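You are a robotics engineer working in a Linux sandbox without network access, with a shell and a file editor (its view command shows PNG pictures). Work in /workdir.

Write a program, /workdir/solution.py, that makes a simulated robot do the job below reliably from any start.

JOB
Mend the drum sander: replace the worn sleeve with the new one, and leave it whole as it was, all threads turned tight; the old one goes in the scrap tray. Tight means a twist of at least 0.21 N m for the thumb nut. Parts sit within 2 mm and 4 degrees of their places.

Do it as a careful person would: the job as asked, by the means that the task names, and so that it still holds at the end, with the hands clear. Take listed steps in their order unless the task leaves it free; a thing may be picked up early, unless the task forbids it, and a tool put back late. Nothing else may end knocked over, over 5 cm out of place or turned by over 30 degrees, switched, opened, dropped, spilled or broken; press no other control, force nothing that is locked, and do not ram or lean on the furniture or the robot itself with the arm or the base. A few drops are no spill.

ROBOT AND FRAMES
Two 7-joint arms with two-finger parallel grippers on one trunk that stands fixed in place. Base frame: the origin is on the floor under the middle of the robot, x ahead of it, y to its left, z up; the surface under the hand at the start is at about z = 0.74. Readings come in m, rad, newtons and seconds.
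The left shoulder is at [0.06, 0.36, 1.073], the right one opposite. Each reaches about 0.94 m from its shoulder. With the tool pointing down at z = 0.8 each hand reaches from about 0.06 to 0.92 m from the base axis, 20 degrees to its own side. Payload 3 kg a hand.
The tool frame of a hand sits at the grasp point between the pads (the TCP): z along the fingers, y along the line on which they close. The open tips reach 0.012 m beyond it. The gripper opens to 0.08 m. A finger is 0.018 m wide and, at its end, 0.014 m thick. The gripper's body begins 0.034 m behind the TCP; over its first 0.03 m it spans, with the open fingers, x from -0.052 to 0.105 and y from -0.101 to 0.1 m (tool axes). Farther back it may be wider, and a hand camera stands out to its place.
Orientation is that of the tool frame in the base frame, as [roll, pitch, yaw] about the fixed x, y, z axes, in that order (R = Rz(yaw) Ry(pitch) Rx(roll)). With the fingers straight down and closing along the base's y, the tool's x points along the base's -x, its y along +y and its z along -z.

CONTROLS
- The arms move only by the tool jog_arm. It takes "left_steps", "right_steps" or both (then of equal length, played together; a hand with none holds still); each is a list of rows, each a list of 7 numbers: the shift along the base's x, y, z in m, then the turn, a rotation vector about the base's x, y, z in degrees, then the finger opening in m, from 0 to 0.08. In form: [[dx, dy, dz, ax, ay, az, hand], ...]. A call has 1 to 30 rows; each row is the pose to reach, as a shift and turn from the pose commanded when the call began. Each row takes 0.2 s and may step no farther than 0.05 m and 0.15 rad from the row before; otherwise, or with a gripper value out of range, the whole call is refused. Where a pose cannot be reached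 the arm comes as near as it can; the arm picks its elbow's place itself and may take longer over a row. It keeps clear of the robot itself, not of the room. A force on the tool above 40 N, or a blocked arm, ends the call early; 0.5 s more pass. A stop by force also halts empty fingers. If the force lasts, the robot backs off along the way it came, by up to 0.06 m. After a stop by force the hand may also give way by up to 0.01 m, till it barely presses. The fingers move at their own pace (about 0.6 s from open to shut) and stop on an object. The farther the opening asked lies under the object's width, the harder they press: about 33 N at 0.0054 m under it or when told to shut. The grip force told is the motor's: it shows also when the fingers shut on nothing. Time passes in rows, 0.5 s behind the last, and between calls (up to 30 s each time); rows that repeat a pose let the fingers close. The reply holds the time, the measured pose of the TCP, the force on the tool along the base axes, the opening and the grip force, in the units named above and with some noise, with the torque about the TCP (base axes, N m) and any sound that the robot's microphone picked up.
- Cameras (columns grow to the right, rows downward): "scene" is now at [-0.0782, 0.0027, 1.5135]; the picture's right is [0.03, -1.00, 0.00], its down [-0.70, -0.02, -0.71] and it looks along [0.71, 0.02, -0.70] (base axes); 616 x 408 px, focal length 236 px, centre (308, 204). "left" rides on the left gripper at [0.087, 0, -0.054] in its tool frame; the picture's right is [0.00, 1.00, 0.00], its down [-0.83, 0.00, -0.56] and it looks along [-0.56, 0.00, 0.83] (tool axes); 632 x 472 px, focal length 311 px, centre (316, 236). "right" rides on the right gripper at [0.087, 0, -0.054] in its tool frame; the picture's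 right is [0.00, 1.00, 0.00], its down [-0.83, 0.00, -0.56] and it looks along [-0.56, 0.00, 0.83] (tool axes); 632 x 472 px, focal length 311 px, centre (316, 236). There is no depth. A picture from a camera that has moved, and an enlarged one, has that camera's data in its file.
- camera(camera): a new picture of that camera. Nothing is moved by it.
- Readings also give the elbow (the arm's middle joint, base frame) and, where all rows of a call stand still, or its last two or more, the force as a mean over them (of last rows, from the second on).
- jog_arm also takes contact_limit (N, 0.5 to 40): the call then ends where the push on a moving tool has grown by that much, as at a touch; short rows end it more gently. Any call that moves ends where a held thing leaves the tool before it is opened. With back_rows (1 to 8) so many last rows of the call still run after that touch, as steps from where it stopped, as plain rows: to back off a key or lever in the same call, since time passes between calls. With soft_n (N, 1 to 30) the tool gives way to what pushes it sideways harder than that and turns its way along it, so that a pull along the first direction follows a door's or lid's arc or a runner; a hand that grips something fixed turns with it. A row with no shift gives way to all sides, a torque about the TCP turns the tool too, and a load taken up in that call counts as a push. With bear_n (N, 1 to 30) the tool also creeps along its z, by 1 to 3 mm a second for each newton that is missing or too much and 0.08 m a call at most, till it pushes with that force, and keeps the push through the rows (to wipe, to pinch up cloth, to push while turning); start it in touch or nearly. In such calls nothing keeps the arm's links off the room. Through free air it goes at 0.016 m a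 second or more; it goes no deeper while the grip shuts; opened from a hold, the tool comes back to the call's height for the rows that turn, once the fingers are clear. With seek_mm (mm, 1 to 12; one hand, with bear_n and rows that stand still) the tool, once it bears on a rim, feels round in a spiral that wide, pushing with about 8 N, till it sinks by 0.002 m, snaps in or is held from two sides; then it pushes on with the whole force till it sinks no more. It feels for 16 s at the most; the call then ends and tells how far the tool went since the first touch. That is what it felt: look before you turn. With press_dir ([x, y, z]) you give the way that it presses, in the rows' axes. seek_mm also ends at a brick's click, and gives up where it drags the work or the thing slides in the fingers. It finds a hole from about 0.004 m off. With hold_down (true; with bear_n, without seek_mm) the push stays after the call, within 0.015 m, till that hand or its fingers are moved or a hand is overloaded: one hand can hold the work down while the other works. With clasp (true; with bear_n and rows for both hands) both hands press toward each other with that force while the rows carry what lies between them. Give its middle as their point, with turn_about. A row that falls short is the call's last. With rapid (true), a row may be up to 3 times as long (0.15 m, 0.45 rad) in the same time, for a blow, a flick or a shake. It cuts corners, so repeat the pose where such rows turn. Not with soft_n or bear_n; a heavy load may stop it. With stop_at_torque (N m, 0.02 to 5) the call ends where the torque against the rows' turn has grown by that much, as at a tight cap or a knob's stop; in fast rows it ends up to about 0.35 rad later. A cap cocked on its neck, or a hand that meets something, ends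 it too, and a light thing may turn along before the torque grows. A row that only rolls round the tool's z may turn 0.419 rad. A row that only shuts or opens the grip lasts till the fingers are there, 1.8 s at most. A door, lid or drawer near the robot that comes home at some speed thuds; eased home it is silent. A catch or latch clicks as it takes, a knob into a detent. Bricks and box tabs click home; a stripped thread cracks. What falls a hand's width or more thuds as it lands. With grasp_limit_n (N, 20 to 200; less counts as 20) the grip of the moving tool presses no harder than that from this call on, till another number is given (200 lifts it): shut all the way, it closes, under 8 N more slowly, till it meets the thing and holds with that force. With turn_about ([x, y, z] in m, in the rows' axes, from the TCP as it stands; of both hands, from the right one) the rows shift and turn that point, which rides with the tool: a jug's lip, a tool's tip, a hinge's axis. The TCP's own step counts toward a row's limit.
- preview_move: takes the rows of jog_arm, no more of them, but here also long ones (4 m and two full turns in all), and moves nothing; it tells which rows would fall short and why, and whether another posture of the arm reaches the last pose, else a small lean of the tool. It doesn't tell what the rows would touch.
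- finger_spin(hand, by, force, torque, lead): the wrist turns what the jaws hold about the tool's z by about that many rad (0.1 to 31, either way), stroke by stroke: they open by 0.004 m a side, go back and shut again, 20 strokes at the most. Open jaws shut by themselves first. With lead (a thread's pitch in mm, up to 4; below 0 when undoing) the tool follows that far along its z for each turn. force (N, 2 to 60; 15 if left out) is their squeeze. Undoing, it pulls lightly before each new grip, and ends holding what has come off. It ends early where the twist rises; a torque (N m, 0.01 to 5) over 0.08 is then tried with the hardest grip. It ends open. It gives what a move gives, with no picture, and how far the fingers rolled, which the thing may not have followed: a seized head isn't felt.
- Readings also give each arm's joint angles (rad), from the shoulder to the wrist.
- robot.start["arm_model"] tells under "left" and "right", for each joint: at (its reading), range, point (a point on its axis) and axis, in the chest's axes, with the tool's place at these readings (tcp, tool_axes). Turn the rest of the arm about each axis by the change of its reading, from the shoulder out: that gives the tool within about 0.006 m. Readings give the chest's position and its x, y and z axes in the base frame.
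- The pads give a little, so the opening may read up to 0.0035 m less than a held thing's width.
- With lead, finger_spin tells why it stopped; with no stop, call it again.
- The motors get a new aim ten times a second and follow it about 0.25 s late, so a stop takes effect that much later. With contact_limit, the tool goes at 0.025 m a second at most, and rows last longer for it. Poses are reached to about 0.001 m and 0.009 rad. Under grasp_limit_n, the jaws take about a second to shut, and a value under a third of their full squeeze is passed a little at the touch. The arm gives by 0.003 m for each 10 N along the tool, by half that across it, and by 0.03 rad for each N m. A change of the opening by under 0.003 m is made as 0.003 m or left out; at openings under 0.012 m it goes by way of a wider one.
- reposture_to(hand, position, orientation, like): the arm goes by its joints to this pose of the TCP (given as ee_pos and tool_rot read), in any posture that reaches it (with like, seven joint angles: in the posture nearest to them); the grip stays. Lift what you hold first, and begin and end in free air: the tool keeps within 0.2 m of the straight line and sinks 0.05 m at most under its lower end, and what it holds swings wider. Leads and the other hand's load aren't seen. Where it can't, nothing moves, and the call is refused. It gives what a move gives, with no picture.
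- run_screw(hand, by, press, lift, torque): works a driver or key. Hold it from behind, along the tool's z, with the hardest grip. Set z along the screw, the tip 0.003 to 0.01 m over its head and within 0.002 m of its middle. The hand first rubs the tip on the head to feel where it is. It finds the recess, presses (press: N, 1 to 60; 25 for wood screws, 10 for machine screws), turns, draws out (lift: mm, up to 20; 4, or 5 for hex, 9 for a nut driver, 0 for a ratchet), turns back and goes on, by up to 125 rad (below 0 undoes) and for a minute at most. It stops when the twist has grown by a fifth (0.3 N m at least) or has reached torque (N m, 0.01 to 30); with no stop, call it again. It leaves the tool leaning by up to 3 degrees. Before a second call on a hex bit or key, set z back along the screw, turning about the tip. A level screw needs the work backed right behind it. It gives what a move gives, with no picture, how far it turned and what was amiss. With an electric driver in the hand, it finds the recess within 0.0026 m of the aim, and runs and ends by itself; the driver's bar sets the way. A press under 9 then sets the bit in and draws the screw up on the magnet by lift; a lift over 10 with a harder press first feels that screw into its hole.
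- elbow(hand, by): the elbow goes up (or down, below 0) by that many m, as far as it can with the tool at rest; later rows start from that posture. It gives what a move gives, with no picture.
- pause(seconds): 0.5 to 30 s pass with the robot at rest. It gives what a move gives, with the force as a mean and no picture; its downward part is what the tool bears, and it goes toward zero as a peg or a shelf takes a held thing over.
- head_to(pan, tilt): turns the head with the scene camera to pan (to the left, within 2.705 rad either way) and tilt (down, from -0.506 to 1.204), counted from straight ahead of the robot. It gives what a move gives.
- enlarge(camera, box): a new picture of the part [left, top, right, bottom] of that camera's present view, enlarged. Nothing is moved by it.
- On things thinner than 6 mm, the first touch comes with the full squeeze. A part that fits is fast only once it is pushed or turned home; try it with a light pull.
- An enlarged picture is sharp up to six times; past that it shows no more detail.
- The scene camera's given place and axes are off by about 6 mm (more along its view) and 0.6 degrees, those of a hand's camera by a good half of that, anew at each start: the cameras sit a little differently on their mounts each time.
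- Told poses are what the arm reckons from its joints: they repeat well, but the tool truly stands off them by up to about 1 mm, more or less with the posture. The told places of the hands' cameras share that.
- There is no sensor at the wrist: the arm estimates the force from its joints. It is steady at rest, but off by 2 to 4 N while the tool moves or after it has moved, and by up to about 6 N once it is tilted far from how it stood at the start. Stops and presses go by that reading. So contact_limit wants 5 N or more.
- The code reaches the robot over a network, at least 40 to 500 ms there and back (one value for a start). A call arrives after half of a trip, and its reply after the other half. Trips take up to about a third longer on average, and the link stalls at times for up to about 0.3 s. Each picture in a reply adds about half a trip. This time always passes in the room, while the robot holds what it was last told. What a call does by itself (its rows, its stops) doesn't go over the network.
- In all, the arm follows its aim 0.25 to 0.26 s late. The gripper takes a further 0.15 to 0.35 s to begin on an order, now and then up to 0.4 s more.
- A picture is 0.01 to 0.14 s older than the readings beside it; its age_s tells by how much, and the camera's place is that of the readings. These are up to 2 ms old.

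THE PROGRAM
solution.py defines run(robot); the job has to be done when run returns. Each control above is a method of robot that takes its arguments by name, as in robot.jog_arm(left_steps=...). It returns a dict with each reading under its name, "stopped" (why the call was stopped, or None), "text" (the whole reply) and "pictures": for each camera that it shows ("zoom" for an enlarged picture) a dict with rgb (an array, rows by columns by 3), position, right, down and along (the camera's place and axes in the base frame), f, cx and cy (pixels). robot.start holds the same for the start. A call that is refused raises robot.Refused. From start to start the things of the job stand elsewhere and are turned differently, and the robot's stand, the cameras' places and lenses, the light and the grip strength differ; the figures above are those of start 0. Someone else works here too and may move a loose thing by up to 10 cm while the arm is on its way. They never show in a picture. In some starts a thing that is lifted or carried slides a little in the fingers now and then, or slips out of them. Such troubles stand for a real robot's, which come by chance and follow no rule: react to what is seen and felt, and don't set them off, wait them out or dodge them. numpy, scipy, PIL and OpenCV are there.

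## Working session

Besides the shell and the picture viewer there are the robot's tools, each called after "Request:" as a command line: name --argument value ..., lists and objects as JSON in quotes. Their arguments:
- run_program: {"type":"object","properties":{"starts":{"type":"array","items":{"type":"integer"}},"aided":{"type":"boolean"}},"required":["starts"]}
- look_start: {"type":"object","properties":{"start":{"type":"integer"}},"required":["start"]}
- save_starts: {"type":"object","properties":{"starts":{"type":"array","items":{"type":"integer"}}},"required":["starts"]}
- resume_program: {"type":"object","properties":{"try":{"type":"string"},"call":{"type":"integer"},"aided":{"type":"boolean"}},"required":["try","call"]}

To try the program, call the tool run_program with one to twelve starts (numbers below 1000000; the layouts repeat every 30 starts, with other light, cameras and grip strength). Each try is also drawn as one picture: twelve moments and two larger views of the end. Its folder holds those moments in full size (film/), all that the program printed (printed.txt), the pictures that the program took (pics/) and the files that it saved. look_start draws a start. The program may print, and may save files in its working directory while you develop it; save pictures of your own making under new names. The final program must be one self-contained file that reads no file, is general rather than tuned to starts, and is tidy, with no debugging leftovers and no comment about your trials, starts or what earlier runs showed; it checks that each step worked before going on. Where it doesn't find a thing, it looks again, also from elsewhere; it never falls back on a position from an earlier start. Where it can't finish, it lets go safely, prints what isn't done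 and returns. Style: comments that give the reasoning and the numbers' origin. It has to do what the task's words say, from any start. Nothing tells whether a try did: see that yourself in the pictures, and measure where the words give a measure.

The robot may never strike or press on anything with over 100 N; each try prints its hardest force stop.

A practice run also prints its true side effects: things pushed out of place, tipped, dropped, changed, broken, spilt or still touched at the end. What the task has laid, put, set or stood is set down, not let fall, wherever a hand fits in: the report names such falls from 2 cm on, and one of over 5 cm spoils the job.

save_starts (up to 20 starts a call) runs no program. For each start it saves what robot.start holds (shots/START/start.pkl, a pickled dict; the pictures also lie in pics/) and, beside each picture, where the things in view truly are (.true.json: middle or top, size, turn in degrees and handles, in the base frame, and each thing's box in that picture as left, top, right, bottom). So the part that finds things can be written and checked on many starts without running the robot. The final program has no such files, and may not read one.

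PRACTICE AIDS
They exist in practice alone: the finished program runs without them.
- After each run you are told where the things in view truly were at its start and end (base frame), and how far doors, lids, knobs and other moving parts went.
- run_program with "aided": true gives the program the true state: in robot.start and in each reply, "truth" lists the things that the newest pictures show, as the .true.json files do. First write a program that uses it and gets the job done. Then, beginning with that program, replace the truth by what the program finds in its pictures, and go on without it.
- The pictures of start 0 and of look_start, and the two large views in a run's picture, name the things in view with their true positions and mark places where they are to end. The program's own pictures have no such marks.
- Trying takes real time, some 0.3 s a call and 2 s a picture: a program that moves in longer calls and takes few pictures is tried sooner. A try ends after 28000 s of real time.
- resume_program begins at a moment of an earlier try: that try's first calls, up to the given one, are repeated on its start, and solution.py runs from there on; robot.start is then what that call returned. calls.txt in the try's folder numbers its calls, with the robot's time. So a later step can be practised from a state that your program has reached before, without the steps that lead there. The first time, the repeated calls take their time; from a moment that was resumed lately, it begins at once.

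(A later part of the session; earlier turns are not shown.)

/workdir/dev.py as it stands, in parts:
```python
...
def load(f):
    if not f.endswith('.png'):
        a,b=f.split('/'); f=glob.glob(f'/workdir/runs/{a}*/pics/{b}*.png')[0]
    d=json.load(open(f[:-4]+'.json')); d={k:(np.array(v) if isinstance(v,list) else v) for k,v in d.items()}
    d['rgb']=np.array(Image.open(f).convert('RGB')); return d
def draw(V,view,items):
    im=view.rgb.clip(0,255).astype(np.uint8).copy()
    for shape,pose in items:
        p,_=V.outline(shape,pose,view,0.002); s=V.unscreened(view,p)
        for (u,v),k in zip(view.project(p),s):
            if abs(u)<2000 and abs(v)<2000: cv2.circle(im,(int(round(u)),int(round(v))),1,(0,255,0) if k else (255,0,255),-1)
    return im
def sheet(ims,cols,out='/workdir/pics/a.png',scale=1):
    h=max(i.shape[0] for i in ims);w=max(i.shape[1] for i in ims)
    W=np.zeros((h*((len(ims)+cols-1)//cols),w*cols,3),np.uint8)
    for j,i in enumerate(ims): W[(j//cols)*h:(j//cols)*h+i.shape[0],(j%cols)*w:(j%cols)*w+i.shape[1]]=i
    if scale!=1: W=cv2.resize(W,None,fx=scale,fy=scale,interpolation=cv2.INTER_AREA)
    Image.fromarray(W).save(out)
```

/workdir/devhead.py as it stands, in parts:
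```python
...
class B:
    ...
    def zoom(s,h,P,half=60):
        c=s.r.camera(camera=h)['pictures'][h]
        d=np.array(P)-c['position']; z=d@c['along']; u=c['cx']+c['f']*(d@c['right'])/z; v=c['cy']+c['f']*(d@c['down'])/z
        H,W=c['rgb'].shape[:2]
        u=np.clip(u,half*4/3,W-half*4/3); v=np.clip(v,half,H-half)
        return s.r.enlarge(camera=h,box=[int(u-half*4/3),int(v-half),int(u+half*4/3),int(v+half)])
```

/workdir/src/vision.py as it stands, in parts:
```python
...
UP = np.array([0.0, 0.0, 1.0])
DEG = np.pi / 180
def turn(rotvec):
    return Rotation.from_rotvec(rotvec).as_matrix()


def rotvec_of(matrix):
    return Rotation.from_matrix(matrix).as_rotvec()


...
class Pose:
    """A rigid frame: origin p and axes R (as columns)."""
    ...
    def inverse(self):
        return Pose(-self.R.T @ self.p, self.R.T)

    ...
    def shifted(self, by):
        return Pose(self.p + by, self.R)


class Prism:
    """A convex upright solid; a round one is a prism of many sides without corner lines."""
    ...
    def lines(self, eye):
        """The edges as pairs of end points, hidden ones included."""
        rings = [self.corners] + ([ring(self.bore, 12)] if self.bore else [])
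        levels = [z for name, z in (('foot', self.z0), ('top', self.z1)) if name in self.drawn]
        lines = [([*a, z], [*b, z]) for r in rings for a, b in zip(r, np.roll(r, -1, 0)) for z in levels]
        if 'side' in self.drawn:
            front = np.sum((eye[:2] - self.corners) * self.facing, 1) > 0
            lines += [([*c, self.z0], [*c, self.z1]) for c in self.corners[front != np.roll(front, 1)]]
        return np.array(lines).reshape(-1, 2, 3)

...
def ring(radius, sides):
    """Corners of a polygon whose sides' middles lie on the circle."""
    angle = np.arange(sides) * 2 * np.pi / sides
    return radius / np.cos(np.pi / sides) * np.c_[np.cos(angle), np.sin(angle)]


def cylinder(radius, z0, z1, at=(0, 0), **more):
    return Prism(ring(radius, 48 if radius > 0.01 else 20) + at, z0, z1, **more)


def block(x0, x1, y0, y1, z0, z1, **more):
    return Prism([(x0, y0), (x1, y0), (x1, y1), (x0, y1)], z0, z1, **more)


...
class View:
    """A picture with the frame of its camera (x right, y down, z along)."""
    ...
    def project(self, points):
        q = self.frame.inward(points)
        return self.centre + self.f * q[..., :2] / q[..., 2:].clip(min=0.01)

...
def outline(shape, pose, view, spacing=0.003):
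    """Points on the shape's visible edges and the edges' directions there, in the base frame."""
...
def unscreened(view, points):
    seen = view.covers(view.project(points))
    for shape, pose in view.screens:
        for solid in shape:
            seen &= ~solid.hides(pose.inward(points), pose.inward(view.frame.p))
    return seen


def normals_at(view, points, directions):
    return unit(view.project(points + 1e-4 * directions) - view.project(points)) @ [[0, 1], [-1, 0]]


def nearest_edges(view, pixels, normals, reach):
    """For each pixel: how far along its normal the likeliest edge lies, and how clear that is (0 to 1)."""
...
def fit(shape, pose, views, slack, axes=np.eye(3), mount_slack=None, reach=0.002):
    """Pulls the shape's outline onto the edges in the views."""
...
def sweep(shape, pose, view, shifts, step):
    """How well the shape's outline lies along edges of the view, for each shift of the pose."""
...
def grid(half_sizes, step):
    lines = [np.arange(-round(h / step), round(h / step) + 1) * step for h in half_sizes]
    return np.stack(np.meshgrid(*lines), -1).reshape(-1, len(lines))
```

Request:
run_program --starts '[0,7,21,8]' --aided true

```text
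start 0: the program crashed; ended at 26 s after 21 calls; force stops 0; side effects: none; picture: runs/011_start0/film.png
truly, at the start (base frame, m): new sleeve middle [0.597, -0.259, 0.775], turned 171.0 degrees; clamp washer middle [0.65, -0.005, 0.868], turned -90.0 degrees; thumb nut middle [0.65, -0.005, 0.881], turned -90.0 degrees; worn sleeve middle [0.65, -0.005, 0.831], turned -90.0 degrees; scrap tray top [0.62, 0.265, 0.744], turned -90.0 degrees; mailer leaflet middle [0.833, -0.395, 0.873], turned 90.0 degrees; scrap tray middle [0.62, 0.265, 0.755], turned -90.0 degrees; sander leaflet middle [0.84, 0.393, 0.873], turned -92.0 degrees
truly, at the end (base frame, m): new sleeve middle [0.597, -0.259, 0.775], turned 171.0 degrees; clamp washer middle [0.65, -0.005, 0.868], turned -90.0 degrees; thumb nut middle [0.65, -0.005, 0.881], turned -90.0 degrees; worn sleeve middle [0.65, -0.005, 0.831], turned -90.0 degrees; scrap tray top [0.62, 0.265, 0.744], turned -90.0 degrees; drum sander middle [0.677, -0.005, 0.813], turned -90.0 degrees; white mailer tuck flap middle [0.847, 0.025, 0.741], turned to -0.0 degrees (shut 90.0, open 0.0); white mailer lid middle [0.928, 0.025, 0.741], turned to -0.0 degrees (shut 90.0, open 0.0); white mailer left lid wing middle [0.926, -0.077, 0.741], turned to 0.0 degrees (shut 90.0, open 0.0); scrap tray middle [0.62, 0.265, 0.755], turned -90.0 degrees; white mailer right lid wing middle [0.926, 0.128, 0.741], turned to 0.0 degrees (shut 90.0, open 0.0); white mailer back wall middle [1.012, 0.025, 0.741], turned to -0.0 degrees (shut 90.0, open 0.0); white mailer left back ear middle [1.014, -0.089, 0.741], turned to 0.0 degrees (shut 90.0, open 0.0); white mailer right back ear middle [1.014, 0.14, 0.741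], turned to 0.0 degrees (shut 90.0, open 0.0); mailer leaflet middle [0.833, -0.395, 0.873], turned 90.0 degrees
truly, parts that move: white mailer tuck flap turns from 90 (shut) to 0 (open) degrees: -0 at the start, -0 to -0 on the way, -0 at the end; white mailer lid turns from 90 (shut) to 0 (open) degrees: -0 at the start, -0 to -0 on the way, -0 at the end; white mailer left lid wing turns from 90 (shut) to 0 (open) degrees: 0 at the start, 0 to 0 on the way, 0 at the end; white mailer right lid wing turns from 90 (shut) to 0 (open) degrees: 0 at the start, 0 to 0 on the way, 0 at the end; white mailer back wall turns from 90 (shut) to 0 (open) degrees: -0 at the start, -0 to -0 on the way, -0 at the end; white mailer left back ear turns from 90 (shut) to 0 (open) degrees: 0 at the start, 0 to 0 on the way, 0 at the end; white mailer right back ear turns from 90 (shut) to 0 (open) degrees: 0 at the start, 0 to 0 on the way, 0 at the end
the left hand was stopped: the pose was not reached
the left hand was stopped: the pose was not reached
the left hand was stopped: the pose was not reached
the left hand was stopped: the pose was not reached
Traceback (most recent call last):
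  File "solution.py", line 381, in run
    h.move(Pose(n+0.04*UP,down(40*DEG*h.inward)))
    ~~~~~~^^^^^^^^^^^^^^^^^^^^^^^^^^^^^^^^^^^^^^^
  File "solution.py", line 306, in move
    raise Trouble(f'the {self.side} hand was stopped: {stopped}')
<run_path>.Trouble: the left hand was stopped: the pose was not reached

start 7: the program ran to its end; ended at 101 s after 50 calls; force stops 0; side effects: none; picture: runs/011_start7/film.png
truly, at the start (base frame, m): new sleeve middle [0.574, -0.368, 0.775], turned 0.0 degrees; clamp washer middle [0.7, -0.105, 0.868], turned -90.0 degrees; thumb nut middle [0.7, -0.105, 0.881], turned -90.0 degrees; worn sleeve middle [0.7, -0.105, 0.831], turned -90.0 degrees; scrap tray top [0.67, 0.165, 0.744], turned -90.0 degrees; scrap tray middle [0.67, 0.165, 0.755], turned -90.0 degrees; drum sander middle [0.727, -0.105, 0.813], turned -90.0 degrees
truly, at the end (base frame, m): new sleeve middle [0.574, -0.368, 0.775], turned 0.0 degrees; clamp washer middle [0.7, -0.105, 0.868], turned -90.0 degrees; thumb nut middle [0.7, -0.105, 0.881], turned -90.0 degrees; worn sleeve middle [0.7, -0.105, 0.831], turned -90.0 degrees; scrap tray top [0.67, 0.165, 0.744], turned -90.0 degrees
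truly, parts that move: white mailer tuck flap turns from 90 (shut) to 0 (open) degrees: -0 at the start, -0 to -0 on the way, -0 at the end; white mailer lid turns from 90 (shut) to 0 (open) degrees: -0 at the start, -0 to -0 on the way, -0 at the end; white mailer left lid wing turns from 90 (shut) to 0 (open) degrees: 0 at the start, 0 to 0 on the way, 0 at the end; white mailer right lid wing turns from 90 (shut) to 0 (open) degrees: 0 at the start, 0 to 0 on the way, 0 at the end; white mailer back wall turns from 90 (shut) to 0 (open) degrees: -0 at the start, -0 to -0 on the way, -0 at the end; white mailer left back ear turns from 90 (shut) to 0 (open) degrees: 0 at the start, 0 to 0 on the way, 0 at the end; white mailer right back ear turns from 90 (shut) to 0 (open) degrees: 0 at the start, 0 to 0 on the way, 0 at the end
the left hand was stopped: the pose was not reached
left touch [ 0.6999 -0.1049  0.9031] [-1.9 -0.7  3.3] 0.899
left touch [ 0.6997 -0.1051  0.9031] [-0.9 -0.1  1.3] 0.899
right touch [ 0.6996 -0.1048  0.9028] [0.6 0.3 3.3] 1.625
right touch [ 0.7002 -0.1051  0.9028] [0.1 0.6 1.9] 1.621

start 21: the program ran to its end; ended at 113 s after 50 calls; force stops 0; side effects: none; picture: runs/011_start21/film.png
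truly, at the start (base frame, m): new sleeve middle [0.648, -0.146, 0.775], turned -92.0 degrees; clamp washer middle [0.7, 0.095, 0.868], turned -90.0 degrees; thumb nut middle [0.7, 0.095, 0.881], turned -90.0 degrees; worn sleeve middle [0.7, 0.095, 0.831], turned -90.0 degrees; scrap tray top [0.67, 0.365, 0.744], turned -90.0 degrees; scrap tray middle [0.67, 0.365, 0.755], turned -90.0 degrees
truly, at the end (base frame, m): new sleeve middle [0.648, -0.146, 0.775], turned -92.0 degrees; clamp washer middle [0.7, 0.095, 0.868], turned -90.0 degrees; thumb nut middle [0.7, 0.095, 0.881], turned -90.0 degrees; worn sleeve middle [0.7, 0.095, 0.831], turned -90.0 degrees; scrap tray top [0.67, 0.365, 0.744], turned -90.0 degrees; scrap tray middle [0.67, 0.365, 0.755], turned -90.0 degrees
truly, parts that move: white mailer tuck flap turns from 90 (shut) to 0 (open) degrees: -0 at the start, -0 to -0 on the way, -0 at the end; white mailer lid turns from 90 (shut) to 0 (open) degrees: -0 at the start, -0 to -0 on the way, -0 at the end; white mailer left lid wing turns from 90 (shut) to 0 (open) degrees: 0 at the start, 0 to 0 on the way, 0 at the end; white mailer right lid wing turns from 90 (shut) to 0 (open) degrees: 0 at the start, 0 to 0 on the way, 0 at the end; white mailer back wall turns from 90 (shut) to 0 (open) degrees: -0 at the start, -0 to -0 on the way, -0 at the end; white mailer left back ear turns from 90 (shut) to 0 (open) degrees: 0 at the start, 0 to 0 on the way, 0 at the end; white mailer right back ear turns from 90 (shut) to 0 (open) degrees: 0 at the start, 0 to 0 on the way, 0 at the end
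left touch [0.7002 0.0951 0.9025] [0.6 0.1 3.2] 1.602
left touch [0.6998 0.0952 0.9027] [1.1 0.2 2.2] 1.604
the right hand was stopped: the pose was not reached
right touch [0.7001 0.0955 0.9032] [-2.9 -1.9  2.1] 0.941
right touch [0.6998 0.095  0.9033] [ 0.2 -3.   2.4] 0.946

start 8: the program ran to its end; ended at 92 s after 50 calls; force stops 0; side effects: none; picture: runs/011_start8/film.png
truly, at the start (base frame, m): new sleeve middle [0.627, -0.199, 0.775], turned -141.0 degrees; clamp washer middle [0.7, -0.055, 0.868], turned -90.0 degrees; thumb nut middle [0.7, -0.055, 0.881], turned -90.0 degrees; worn sleeve middle [0.7, -0.055, 0.831], turned -90.0 degrees; scrap tray top [0.67, 0.215, 0.744], turned -90.0 degrees; drum sander middle [0.727, -0.055, 0.813], turned -90.0 degrees; scrap tray middle [0.67, 0.215, 0.755], turned -90.0 degrees
truly, at the end (base frame, m): new sleeve middle [0.627, -0.199, 0.775], turned -141.0 degrees; clamp washer middle [0.7, -0.055, 0.868], turned -90.0 degrees; thumb nut middle [0.7, -0.055, 0.881], turned -90.0 degrees; worn sleeve middle [0.7, -0.055, 0.831], turned -90.0 degrees; scrap tray top [0.67, 0.215, 0.744], turned -90.0 degrees; scrap tray middle [0.67, 0.215, 0.755], turned -90.0 degrees
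truly, parts that move: white mailer tuck flap turns from 90 (shut) to 0 (open) degrees: -0 at the start, -0 to -0 on the way, -0 at the end; white mailer lid turns from 90 (shut) to 0 (open) degrees: -0 at the start, -0 to -0 on the way, -0 at the end; white mailer left lid wing turns from 90 (shut) to 0 (open) degrees: 0 at the start, 0 to 0 on the way, 0 at the end; white mailer right lid wing turns from 90 (shut) to 0 (open) degrees: 0 at the start, 0 to 0 on the way, 0 at the end; white mailer back wall turns from 90 (shut) to 0 (open) degrees: -0 at the start, -0 to -0 on the way, -0 at the end; white mailer left back ear turns from 90 (shut) to 0 (open) degrees: 0 at the start, 0 to 0 on the way, 0 at the end; white mailer right back ear turns from 90 (shut) to 0 (open) degrees: 0 at the start, 0 to 0 on the way, 0 at the end
the left hand was stopped: the pose was not reached
left touch [ 0.6999 -0.055   0.9033] [-0.5 -0.4 -1.5] 1.162
left touch [ 0.6999 -0.0549  0.9033] [-0.2  1.9  1. ] 1.162
right touch [ 0.6972 -0.0566  0.9032] [-1.2 -1.2 -1.1] 1.593
right touch [ 0.6998 -0.0547  0.9036] [-0.7 -0.3 -1.3] 1.576
```

```bash
cd /workdir; ls runs/011_start0; for s in 0 7 21 8; do echo $s; grep -n "reach" runs/011_start$s/log.txt | cut -c1-300 | head -3; done; grep -A3 " r .*yaw -155" runs/011_start8/log.txt | cut -c1-200
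```

```text
calls.txt
film
film.png
log.txt
pics
printed.txt
solution.py
0
6:20 l move<run<<module> [0.6622, -0.0162, 0.9177] lean [13.9 16.7] yaw -40 F [0.2, -2.1, -0.2] Mz -0.13 gap 0.0799 0.0 ['left hand out of reach, approached as far as the arm can: row 2 (row 2: joint 4 at its end (1 is at the shoulder); short by 0.006 ']
7:21 l move<run<<module> [0.6634, -0.0161, 0.9182] lean [13.9 16.7] yaw -40 F [0.3, -2.6, -0.6] Mz -0.19 gap 0.0799 0.0 ['left hand out of reach, approached as far as the arm can: row 1 (row 1: joint 4 at its end (1 is at the shoulder); short by 0.004 ']
8:22 l move<run<<module> [0.6649, -0.0166, 0.919] lean [13.5 16.3] yaw -43 F [-0.2, -2.3, -0.8] Mz -0.14 gap 0.0799 0.0 ['left hand out of reach, approached as far as the arm can: row 2 (row 2: joint 4 at its end (1 is at the shoulder); short by 0.003 ']
7
5:15 l move<run<<module> [0.7005, -0.1053, 0.9202] lean [2.1 2.9] yaw 37 F [-2.6, -0.6, 1.4] Mz 0.12 gap 0.0801 0.0 ['left hand out of reach, approached as far as the arm can: row 5 (row 5: the arm is stretched; short by 0.003 m and 0.087 rad)']
21
20:70 r move<run<<module> [0.7008, 0.0952, 0.9203] lean [-3.4  3.9] yaw -32 F [-0.2, -1.8, 1.0] Mz 0.1 gap 0.08 0.1 ['right hand out of reach, approached as far as the arm can: row 6 (row 6: the arm is stretched; short by 0.003 m and 0.087 rad)']
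8
5:14 l move<run<<module> [0.7036, -0.0581, 0.9189] lean [6.6 7.5] yaw 13 F [-1.0, 0.1, -1.7] Mz -0.05 gap 0.08 0.1 ['left hand out of reach, approached as far as the arm can: row 9 (row 9: the arm is stretched; short by 0.003 m and 0.052 rad)']
20:58 r move<run<<module> [0.7101, -0.0455, 0.9179] lean [-14.2  16.8] yaw 30 F [-0.2, -1.9, -1.1] Mz 0.02 gap 0.08 0.1 ['right hand out of reach, approached as far as the arm can: row 18 (row 18: the arm is stretched; short by 0.002 m and 0.07 rad)']
```

```bash
cd /workdir; cat > t2.py <<'EOF'
import sys; sys.path.insert(0,'src')
import vision as V; from vision import *; from dev import *
import time,pickle
np.set_printoptions(precision=4,suppress=True,linewidth=200)
def nut(z,r=0.016,k=0.006,b=0.0043): return [Prism(ring(r,10),z+k,z+0.02,bore=b),cylinder(0.009,z,z+k,drawn='')]
def stack(r=0.016,k=0.006,b=0.0043,rw=0.023,rs=0.022): return [cylinder(rs,0,0.07,drawn='side foot'),cylinder(rw,0.07,0.075)]+nut(0.075,r,k,b)
N={7:[0.7,-0.105],21:[0.7,0.095],8:[0.7,-0.055]}
def go(s,side,use,yaws=(0,12,24),show=True,**k):
    fs=sorted(glob.glob(f'runs/011_start{s}/pics/*zoom.png'))[1:]
    fs=fs[:6] if side=='left' else fs[6:]
    best=None
    for yaw in yaws:
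        vs=[View(load(fs[i])) for i in use]
        pose=Pose([*N[s],0.796],turn(UP*yaw*DEG))
        for reach in (0.005,0.002,0.001):
            pose,m=fit(stack(**k),pose,vs,[.003,.003,.003,.002,.002,1],mount_slack=[.004]*3+[.006]*3,reach=reach)
        if best is None or m>best[0]: best=(m,pose,vs)
    m,pose,vs=best
    mount=vs[0].told.inverse()*vs[0].frame
    if show: print(s,side,use,k,round(m,3),pose.p-[*N[s],0.796],rotvec_of(pose.R),mount.p,rotvec_of(mount.R))
    return pose,vs
if __name__=='__main__':
  ims=[]
  for s in N:
    for side in ('left','right'):
        pose,vs=go(s,side,[0,1,2,3,4,5],r=0.0157)
        ims.append(draw(V,vs[3],[(stack(r=0.0157),pose)])[::-1,::-1])
  sheet(ims,3)
EOF
time python t2.py
```

```text
7 left [0, 1, 2, 3, 4, 5] {'r': 0.0157} 0.715 [-0.0002  0.0008  0.0003] [0.0012 0.0014 0.4735] [0.0017 0.0019 0.0074] [-0.0013 -0.0074  0.0078]
7 right [0, 1, 2, 3, 4, 5] {'r': 0.0157} 0.64 [-0.0004  0.0005 -0.0007] [0.003  0.002  0.4966] [-0.0009  0.0021  0.0052] [-0.002   0.0006  0.0013]
21 left [0, 1, 2, 3, 4, 5] {'r': 0.0157} 0.526 [-0.      0.0014 -0.0004] [0.0001 0.0016 0.4695] [ 0.0017 -0.0004  0.0077] [-0.0031 -0.001   0.0015]
21 right [0, 1, 2, 3, 4, 5] {'r': 0.0157} 0.722 [-0.0004  0.0006 -0.0013] [ 0.0001  0.0007 -0.1062] [0.0012 0.0018 0.0006] [-0.0035  0.0001 -0.0016]
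8 left [0, 1, 2, 3, 4, 5] {'r': 0.0157} 0.237 [ 0.0003 -0.0005 -0.0045] [0.0002 0.0001 0.4309] [-0.0018 -0.0021 -0.0006] [-0.     -0.0092 -0.0067]
8 right [0, 1, 2, 3, 4, 5] {'r': 0.0157} 0.265 [ 0.0003 -0.0003  0.0016] [-0.0002 -0.0002 -0.0599] [ 0.0032  0.0027 -0.0019] [-0.0034 -0.0082 -0.0023]
real	0m10.386s
user	0m10.264s
sys	0m0.203s
```

View /workdir/pics/a.png

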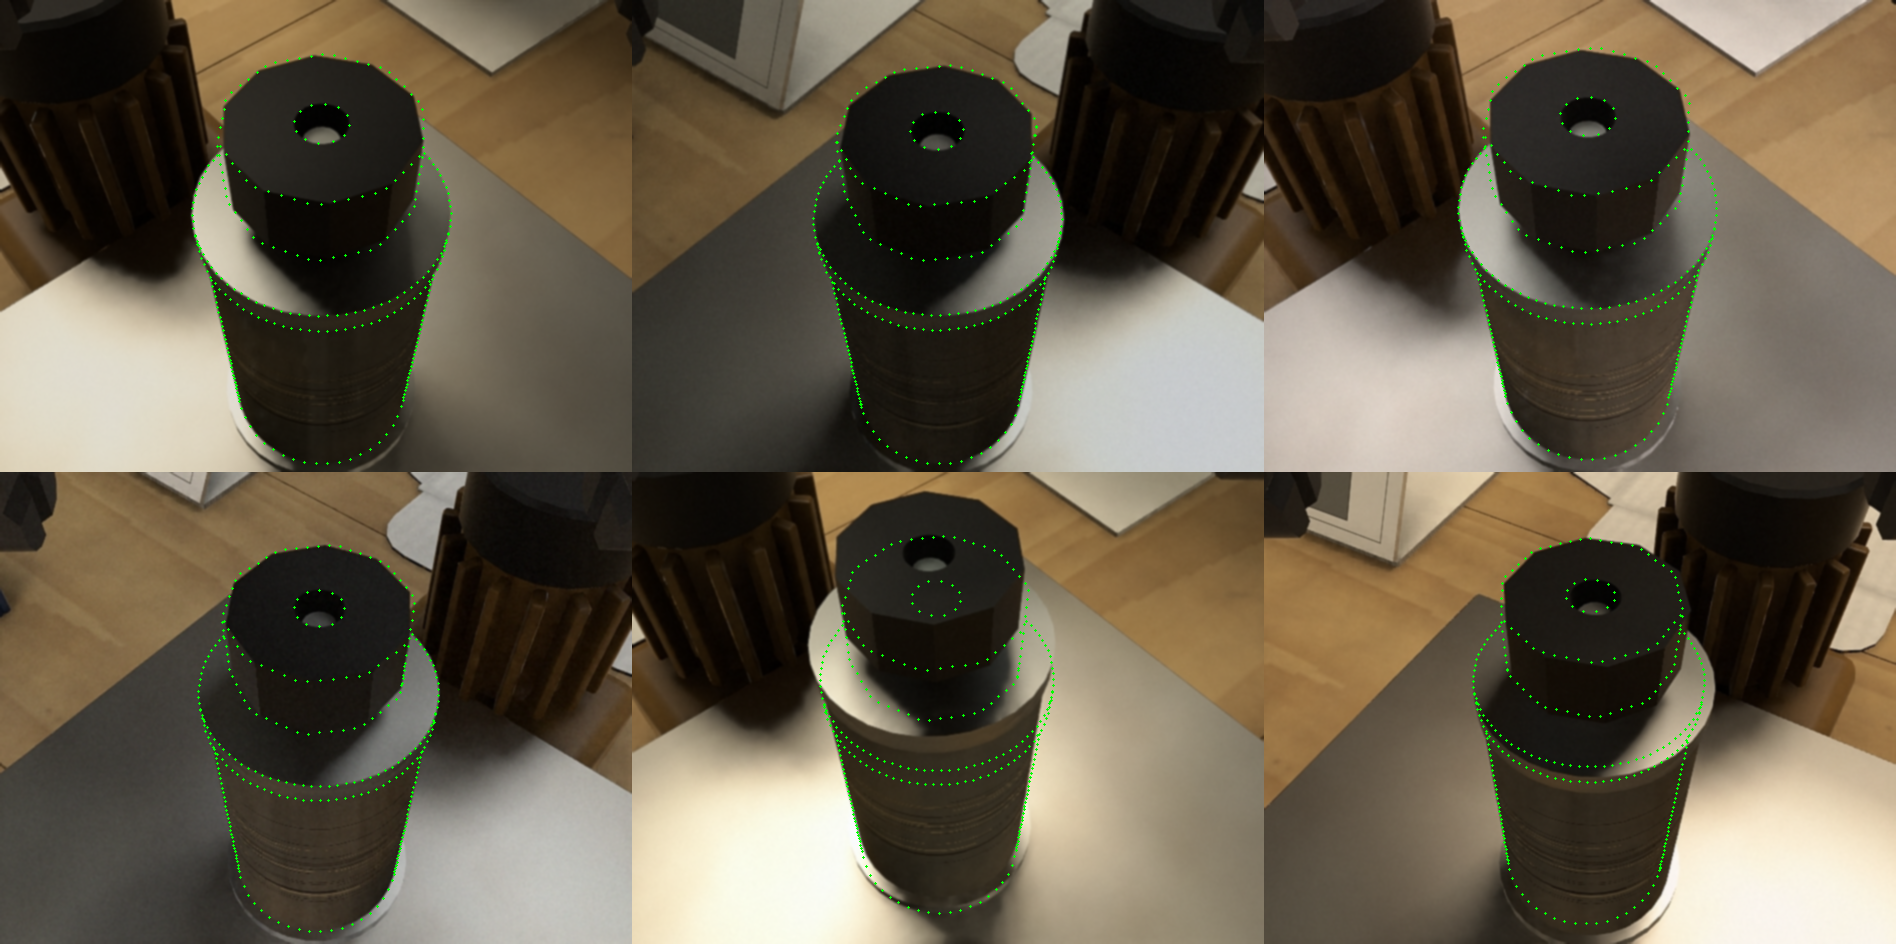

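```bash
cd /workdir; cat >> src/vision.py <<'EOF'


def peaks(scores, places, apart, count):
    """Indices of the best scores whose places are apart from each other."""
    scores, found = scores.copy(), []
    while len(found) < count and scores.max() > 0:
        found.append(np.argmax(scores))
        scores[np.linalg.norm(places - places[found[-1]], axis=1) < apart] = 0
    return found


def locate(shape, guesses, view, spread, slack, axes=np.eye(3), step=0.0015, count=4):
    """The best pose within spread of any of the guesses, and its match."""
    shifts = grid(spread, step) @ axes.T
    scores = np.array([sweep(shape, guess, view, shifts, step) for guess in guesses])
    starts = [guesses[scores[:, i].argmax()].shifted(shifts[i]) for i in peaks(scores.max(0), shifts, 2.5 * step, count)]
    fits = [fit(shape, start, [view], slack, axes, reach=1.3 * step) for start in starts]
    return max(fits, key=lambda result: result[1], default=(guesses[0], 0.0))


def spun(pose):
    """The pose at three turns within one facet of the ten-sided nut."""
    return [pose * Pose(R=turn(a * DEG * UP)) for a in (0, 12, -12)]
EOF
cat > t3.py <<'EOF'
import sys; sys.path.insert(0,'src')
import vision as V; from vision import *; from dev import *
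np.set_printoptions(precision=4,suppress=True,linewidth=200)
def nut(z,r=0.0152,k=0.006,b=0.0043,h=0.02): return [Prism(ring(r,10),z+k,z+h,bore=b),cylinder(0.009,z,z+k,drawn='')]
def stack(rw=0.023,rs=0.022,t=0.005,L=0.07,**k): return [cylinder(rs,0.07-L,0.075-t,drawn='side foot'),cylinder(rw,0.075-t,0.075)]+nut(0.075,**k)
def cost(shape,pose,v):
    p,d=outline(shape,pose,v,0.001); s=unscreened(v,p);p=p[s];d=d[s]
    m,c=nearest_edges(v,v.project(p),normals_at(v,p,d),4)
    return np.mean(c*np.exp(-m**2/2))
def tune(make,P,data,steps,slack):
    def ev(P):
        sh=make(**P); out=[]
        for v,pose in data:
            q,_=fit(sh,pose,[v],slack,reach=0.0007); out.append((cost(sh,q,v),q))
        return np.mean([o[0] for o in out]),[o[1] for o in out]
    best,_=ev(P)
    for sc in (4,2,1,0.5):
        for k in steps:
            for sg in (1,-1):
                while True:
                    Q=dict(P);Q[k]+=sg*sc*steps[k]; c,ps=ev(Q)
                    if c>best+0.001: best=c;P=Q;data=[(d[0],p) for d,p in zip(data,ps)]
                    else: break
    print(round(best,3),{k:round(v*1000,2) for k,v in P.items()}); return P,data
if __name__=='__main__':
  N={7:[0.7,-0.105],21:[0.7,0.095],8:[0.7,-0.055]}
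  data=[];sl=[.01,.01,.01,.006,.006,1]
  for s in N:
    fs=sorted(glob.glob(f'runs/011_start{s}/pics/*zoom.png'))[1:]
    ms=[]
    for i,f in enumerate(fs):
        v=View(load(f))
        pose,m=locate(stack(),spun(Pose([*N[s],0.796])),v,[.012]*3,sl); ms.append(m)
        if i%4==0: data.append((v,pose))
    print(s,np.array(ms).round(2))
  tune(stack,dict(rw=0.023,rs=0.022,t=0.005,r=0.0152,k=0.006,b=0.0043,h=0.02),data,dict(rw=5e-5,rs=5e-5,r=5e-5,b=5e-5,k=1e-4,t=1e-4,h=1e-4),sl)
EOF
time python t3.py
```

```text
7 [0.89 0.94 0.93 0.93 0.89 0.89 0.94 0.85 0.92 0.92 0.83 0.89]
21 [0.82 0.91 0.94 0.88 0.94 0.9  0.91 0.9  0.93 0.85 0.9  0.93]
8 [0.88 0.86 0.94 0.93 0.94 0.9  0.94 0.87 0.97 0.91 0.88 0.94]
0.876 {'rw': 22.93, 'rs': 22.15, 't': 5.0, 'r': 15.2, 'k': 6.0, 'b': 4.2, 'h': 20.0}
real	0m22.581s
user	0m22.135s
sys	0m0.875s
```

```bash
cd /workdir; cat > t4.py <<'EOF'
from t3 import *
S=stack(rw=0.02293,rs=0.0221,b=0.0042)
N={7:[0.7,-0.105],21:[0.7,0.095],8:[0.7,-0.055]}
sl=[.01,.01,.01,.006,.006,1]
for s in N:
  for side in (0,1):
    fs=sorted(glob.glob(f'runs/011_start{s}/pics/*zoom.png'))[1+6*side:7+6*side]
    single=[locate(S,spun(Pose([*N[s],0.796])),View(load(f)),[.012]*3,sl)[0] for f in fs]
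    for use in ([0,1,2,3,4,5],[0,3,4,5]):
        vs=[View(load(fs[i])) for i in use]
        A=np.vstack([np.c_[np.eye(3),-v.told.R] for v in vs]+[np.c_[np.zeros((3,3)),0.03*np.eye(3)]])
        b=np.r_[np.concatenate([single[i].p for i in use]),0,0,0]
        x=np.linalg.lstsq(A,b,rcond=None)[0]
        for v in vs: v.frame=v.told*Pose(x[3:])
        pose,m=fit(S,Pose(x[:3],turn(UP*rotvec_of(single[3].R)[2])),vs,[.003,.003,.003,.002,.002,1],mount_slack=[.004]*3+[.006]*3,reach=0.0015)
        mount=vs[0].told.inverse()*vs[0].frame
        print(s,side,len(use),round(m,2),'lin res',np.abs(A@x-b)[:-3].max().round(4),pose.p-[*N[s],0.796],rotvec_of(pose.R)[:2],mount.p,rotvec_of(mount.R))
# start 0 right mount
names=['004/005','004/007','004/008','004/014','005/008','005/014']
vs=[View(load(n)) for n in names]; pose=Pose([0.65,-0.005,0.796],turn(UP*(0.47-0.628)))
best=None
for y in (0,.15,.3,.45):
    vs=[View(load(n)) for n in names]; pose=Pose([0.65,-0.005,0.796],turn(UP*y))
    for r in (0.004,0.002,0.001): pose,m=fit(S,pose,vs,[.0001,.0001,.0001,.001,.001,1],mount_slack=[.004]*3+[.006]*3,reach=r)
    if best is None or m>best[0]: best=(m,pose,vs[0].told.inverse()*vs[0].frame)
m,pose,M=best; print(m,pose.p,M.p,rotvec_of(M.R))
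def prep(make,P,items,sl=[.01,.01,.01,.006,.006,1e-6]):
    out=[]
    for n,p in items:
        v=View(load(n),M); q,m=locate(make(**P),[Pose(p)],v,[.004]*3,sl); print(n,q.p,round(m,2)); out.append((v,q))
    return out
sl=[.01,.01,.01,.006,.006,1e-6]
ims=[]
def job(mk,P,items,steps,sl=sl):
    P,d=tune(mk,P,prep(mk,P,items,sl),steps,sl); print([q.p for _,q in d]); ims.append(draw(V,d[0][0],[(mk(**P),d[0][1])])[::-1,::-1])
job(lambda b:[cylinder(0.02293,0,0.005,bore=b)],dict(b=0.0045),[('009/132',[0.491,-0.053,0.74]),('008/061',[0.651,-0.004,0.9015])],dict(b=5e-5))
job(lambda r,b,L:[Prism(ring(r,48),0,L,bore=b)],dict(r=0.0221,b=0.0193,L=0.07),[('008/096',[0.597,-0.259,0.74]),('008/101',[0.65,-0.003,0.902]),('008/104',[0.65,-0.005,0.857])],dict(b=5e-5,r=5e-5))
job(lambda r,rt,c,top:[cylinder(0.0221,0,0.07,drawn='side'),cylinder(0.02293,0.07,0.075),cylinder(r,0.075,top-c,drawn='side'),cylinder(rt,top-c,top,drawn='top')],dict(r=0.004,rt=0.003,c=0.0015,top=0.091),[('006/034',[0.65,-0.005,0.796])],dict(r=5e-5,rt=5e-5,top=1e-4))
job(lambda R,Rt,h,c:[cylinder(R,0,h-c,drawn='side foot'),cylinder(Rt,h-c,h,drawn='top'),cylinder(0.0039,h,0.0895,drawn='side foot'),cylinder(0.003,0.0895,0.091,drawn='top')],dict(R=0.019,Rt=0.017,h=0.068,c=0.002),[('008/092',[0.65,-0.005,0.796]),('008/091',[0.65,-0.005,0.796])],dict(R=1e-4,Rt=1e-4,h=2e-4),[3e-4]*3+[.002,.002,1e-6])
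v=View(load('004/005'),M)
sh=S+[block(-0.08,0.08,-0.095,0.095,-0.01,-0.004,drawn='top'),cylinder(0.027,-0.03,0.078,at=(0.103,0),drawn='top')]
ims.append(draw(V,v,[(sh,Pose(pose.p))])[::-1,::-1]); ims.append(draw(V,View(load('004/010'),M),[(sh,Pose(pose.p))])[::-1,::-1])
sheet(ims,3)
EOF
sed -i 's/\[ring(self.bore, 12)\]/[circle(self.bore)]/; s/    return Prism(ring(radius, 48 if radius > 0.01 else 20) + at, z0, z1, \*\*more)/    return Prism(circle(radius) + at, z0, z1, **more)/' src/vision.py
python - <<'EOF'
s=open('/workdir/src/vision.py').read()
s=s.replace("def cylinder(","def circle(radius):\n    return ring(radius, 48 if radius > 0.01 else 20)\n\n\ndef cylinder(")
open('/workdir/src/vision.py','w').write(s)
EOF
time python t4.py
```

```text
7 0 6 0.89 lin res 0.0003 [-0.0002  0.0008  0.0005] [0.0007 0.0012] [0.0013 0.0026 0.0073] [ 0.0033 -0.0044  0.0038]
7 0 4 0.89 lin res 0.0002 [-0.0002  0.0007  0.0058] [0.0006 0.0011] [0.0008 0.0055 0.0031] [ 0.0032 -0.0011 -0.0006]
7 1 6 0.84 lin res 0.0004 [-0.0003  0.0004 -0.0005] [0.0014 0.0013] [-0.0007  0.0029  0.0054] [ 0.0033 -0.0004  0.002 ]
7 1 4 0.83 lin res 0.0002 [-0.0003  0.0003  0.003 ] [0.0008 0.001 ] [-0.0008  0.005   0.0025] [0.0042 0.0007 0.0005]
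21 0 6 0.56 lin res 0.0006 [ 0.      0.0014 -0.0003] [0.0001 0.0011] [0.0017 0.0002 0.0078] [ 0.0007 -0.0008  0.0012]
21 0 4 0.57 lin res 0.0006 [0.0001 0.0014 0.0058] [0.0001 0.0006] [0.0016 0.0037 0.0027] [ 0.0013 -0.0001  0.0001]
21 1 6 0.86 lin res 0.0002 [-0.0004  0.0006 -0.001 ] [0.0004 0.0006] [0.0013 0.0029 0.0007] [ 0.0032 -0.0003 -0.0005]
21 1 4 0.86 lin res 0.0002 [-0.0004  0.0006 -0.0019] [0.0005 0.0007] [0.0013 0.0024 0.0015] [ 0.0032 -0.0009 -0.    ]
8 0 6 0.71 lin res 0.0002 [ 0.0002 -0.0003 -0.0005] [-0.0004  0.0001] [-0.0033 -0.006   0.0032] [ 0.0002 -0.0024  0.0062]
8 0 4 0.74 lin res 0.0002 [ 0.0003 -0.0003  0.0051] [-0.     -0.0001] [-0.0039 -0.0029 -0.0013] [0.0001 0.001  0.0007]
8 1 6 0.68 lin res 0.0003 [ 0.0004 -0.0004 -0.0006] [0.     0.0005] [0.0034 0.0038 0.0062] [ 0.002  -0.0033  0.0001]
8 1 4 0.59 lin res 0.0002 [ 0.0005 -0.0005 -0.0027] [-0.0002  0.0002] [0.0032 0.0026 0.0079] [ 0.0028 -0.0017 -0.0021]
0.8661695 [ 0.65  -0.005  0.796] [0.0012 0.0006 0.0021] [-0.0023  0.0056 -0.0106]
009/132 [ 0.4904 -0.0543  0.7404] 0.88
008/061 [ 0.6506 -0.0037  0.9017] 0.92
0.821 {'b': 4.4}
[array([ 0.4904, -0.0543,  0.7404]), array([ 0.6505, -0.0037,  0.9017])]
008/096 [ 0.596  -0.2596  0.7406] 0.96
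008/101 [ 0.6514 -0.0033  0.901 ] 0.78
008/104 [ 0.6517 -0.0047  0.8559] 0.78
0.82 {'r': 21.9, 'b': 19.6, 'L': 70.0}
[array([ 0.5955, -0.2596,  0.7409]), array([ 0.6516, -0.0029,  0.9013]), array([ 0.6513, -0.0046,  0.8563])]
006/034 [ 0.65   -0.0055  0.7952] 0.83
0.772 {'r': 3.95, 'rt': 2.98, 'c': 1.5, 'top': 91.0}
[array([ 0.6499, -0.0054,  0.7952])]
008/092 [ 0.6474 -0.005   0.8005] 0.78
008/091 [ 0.65   -0.0051  0.7961] 0.92
0.901 {'R': 18.9, 'Rt': 16.6, 'h': 69.1, 'c': 2.0}
[array([ 0.6479, -0.0051,  0.7987]), array([ 0.649 , -0.0051,  0.7968])]
real	0m17.708s
user	0m17.329s
sys	0m0.884s
```

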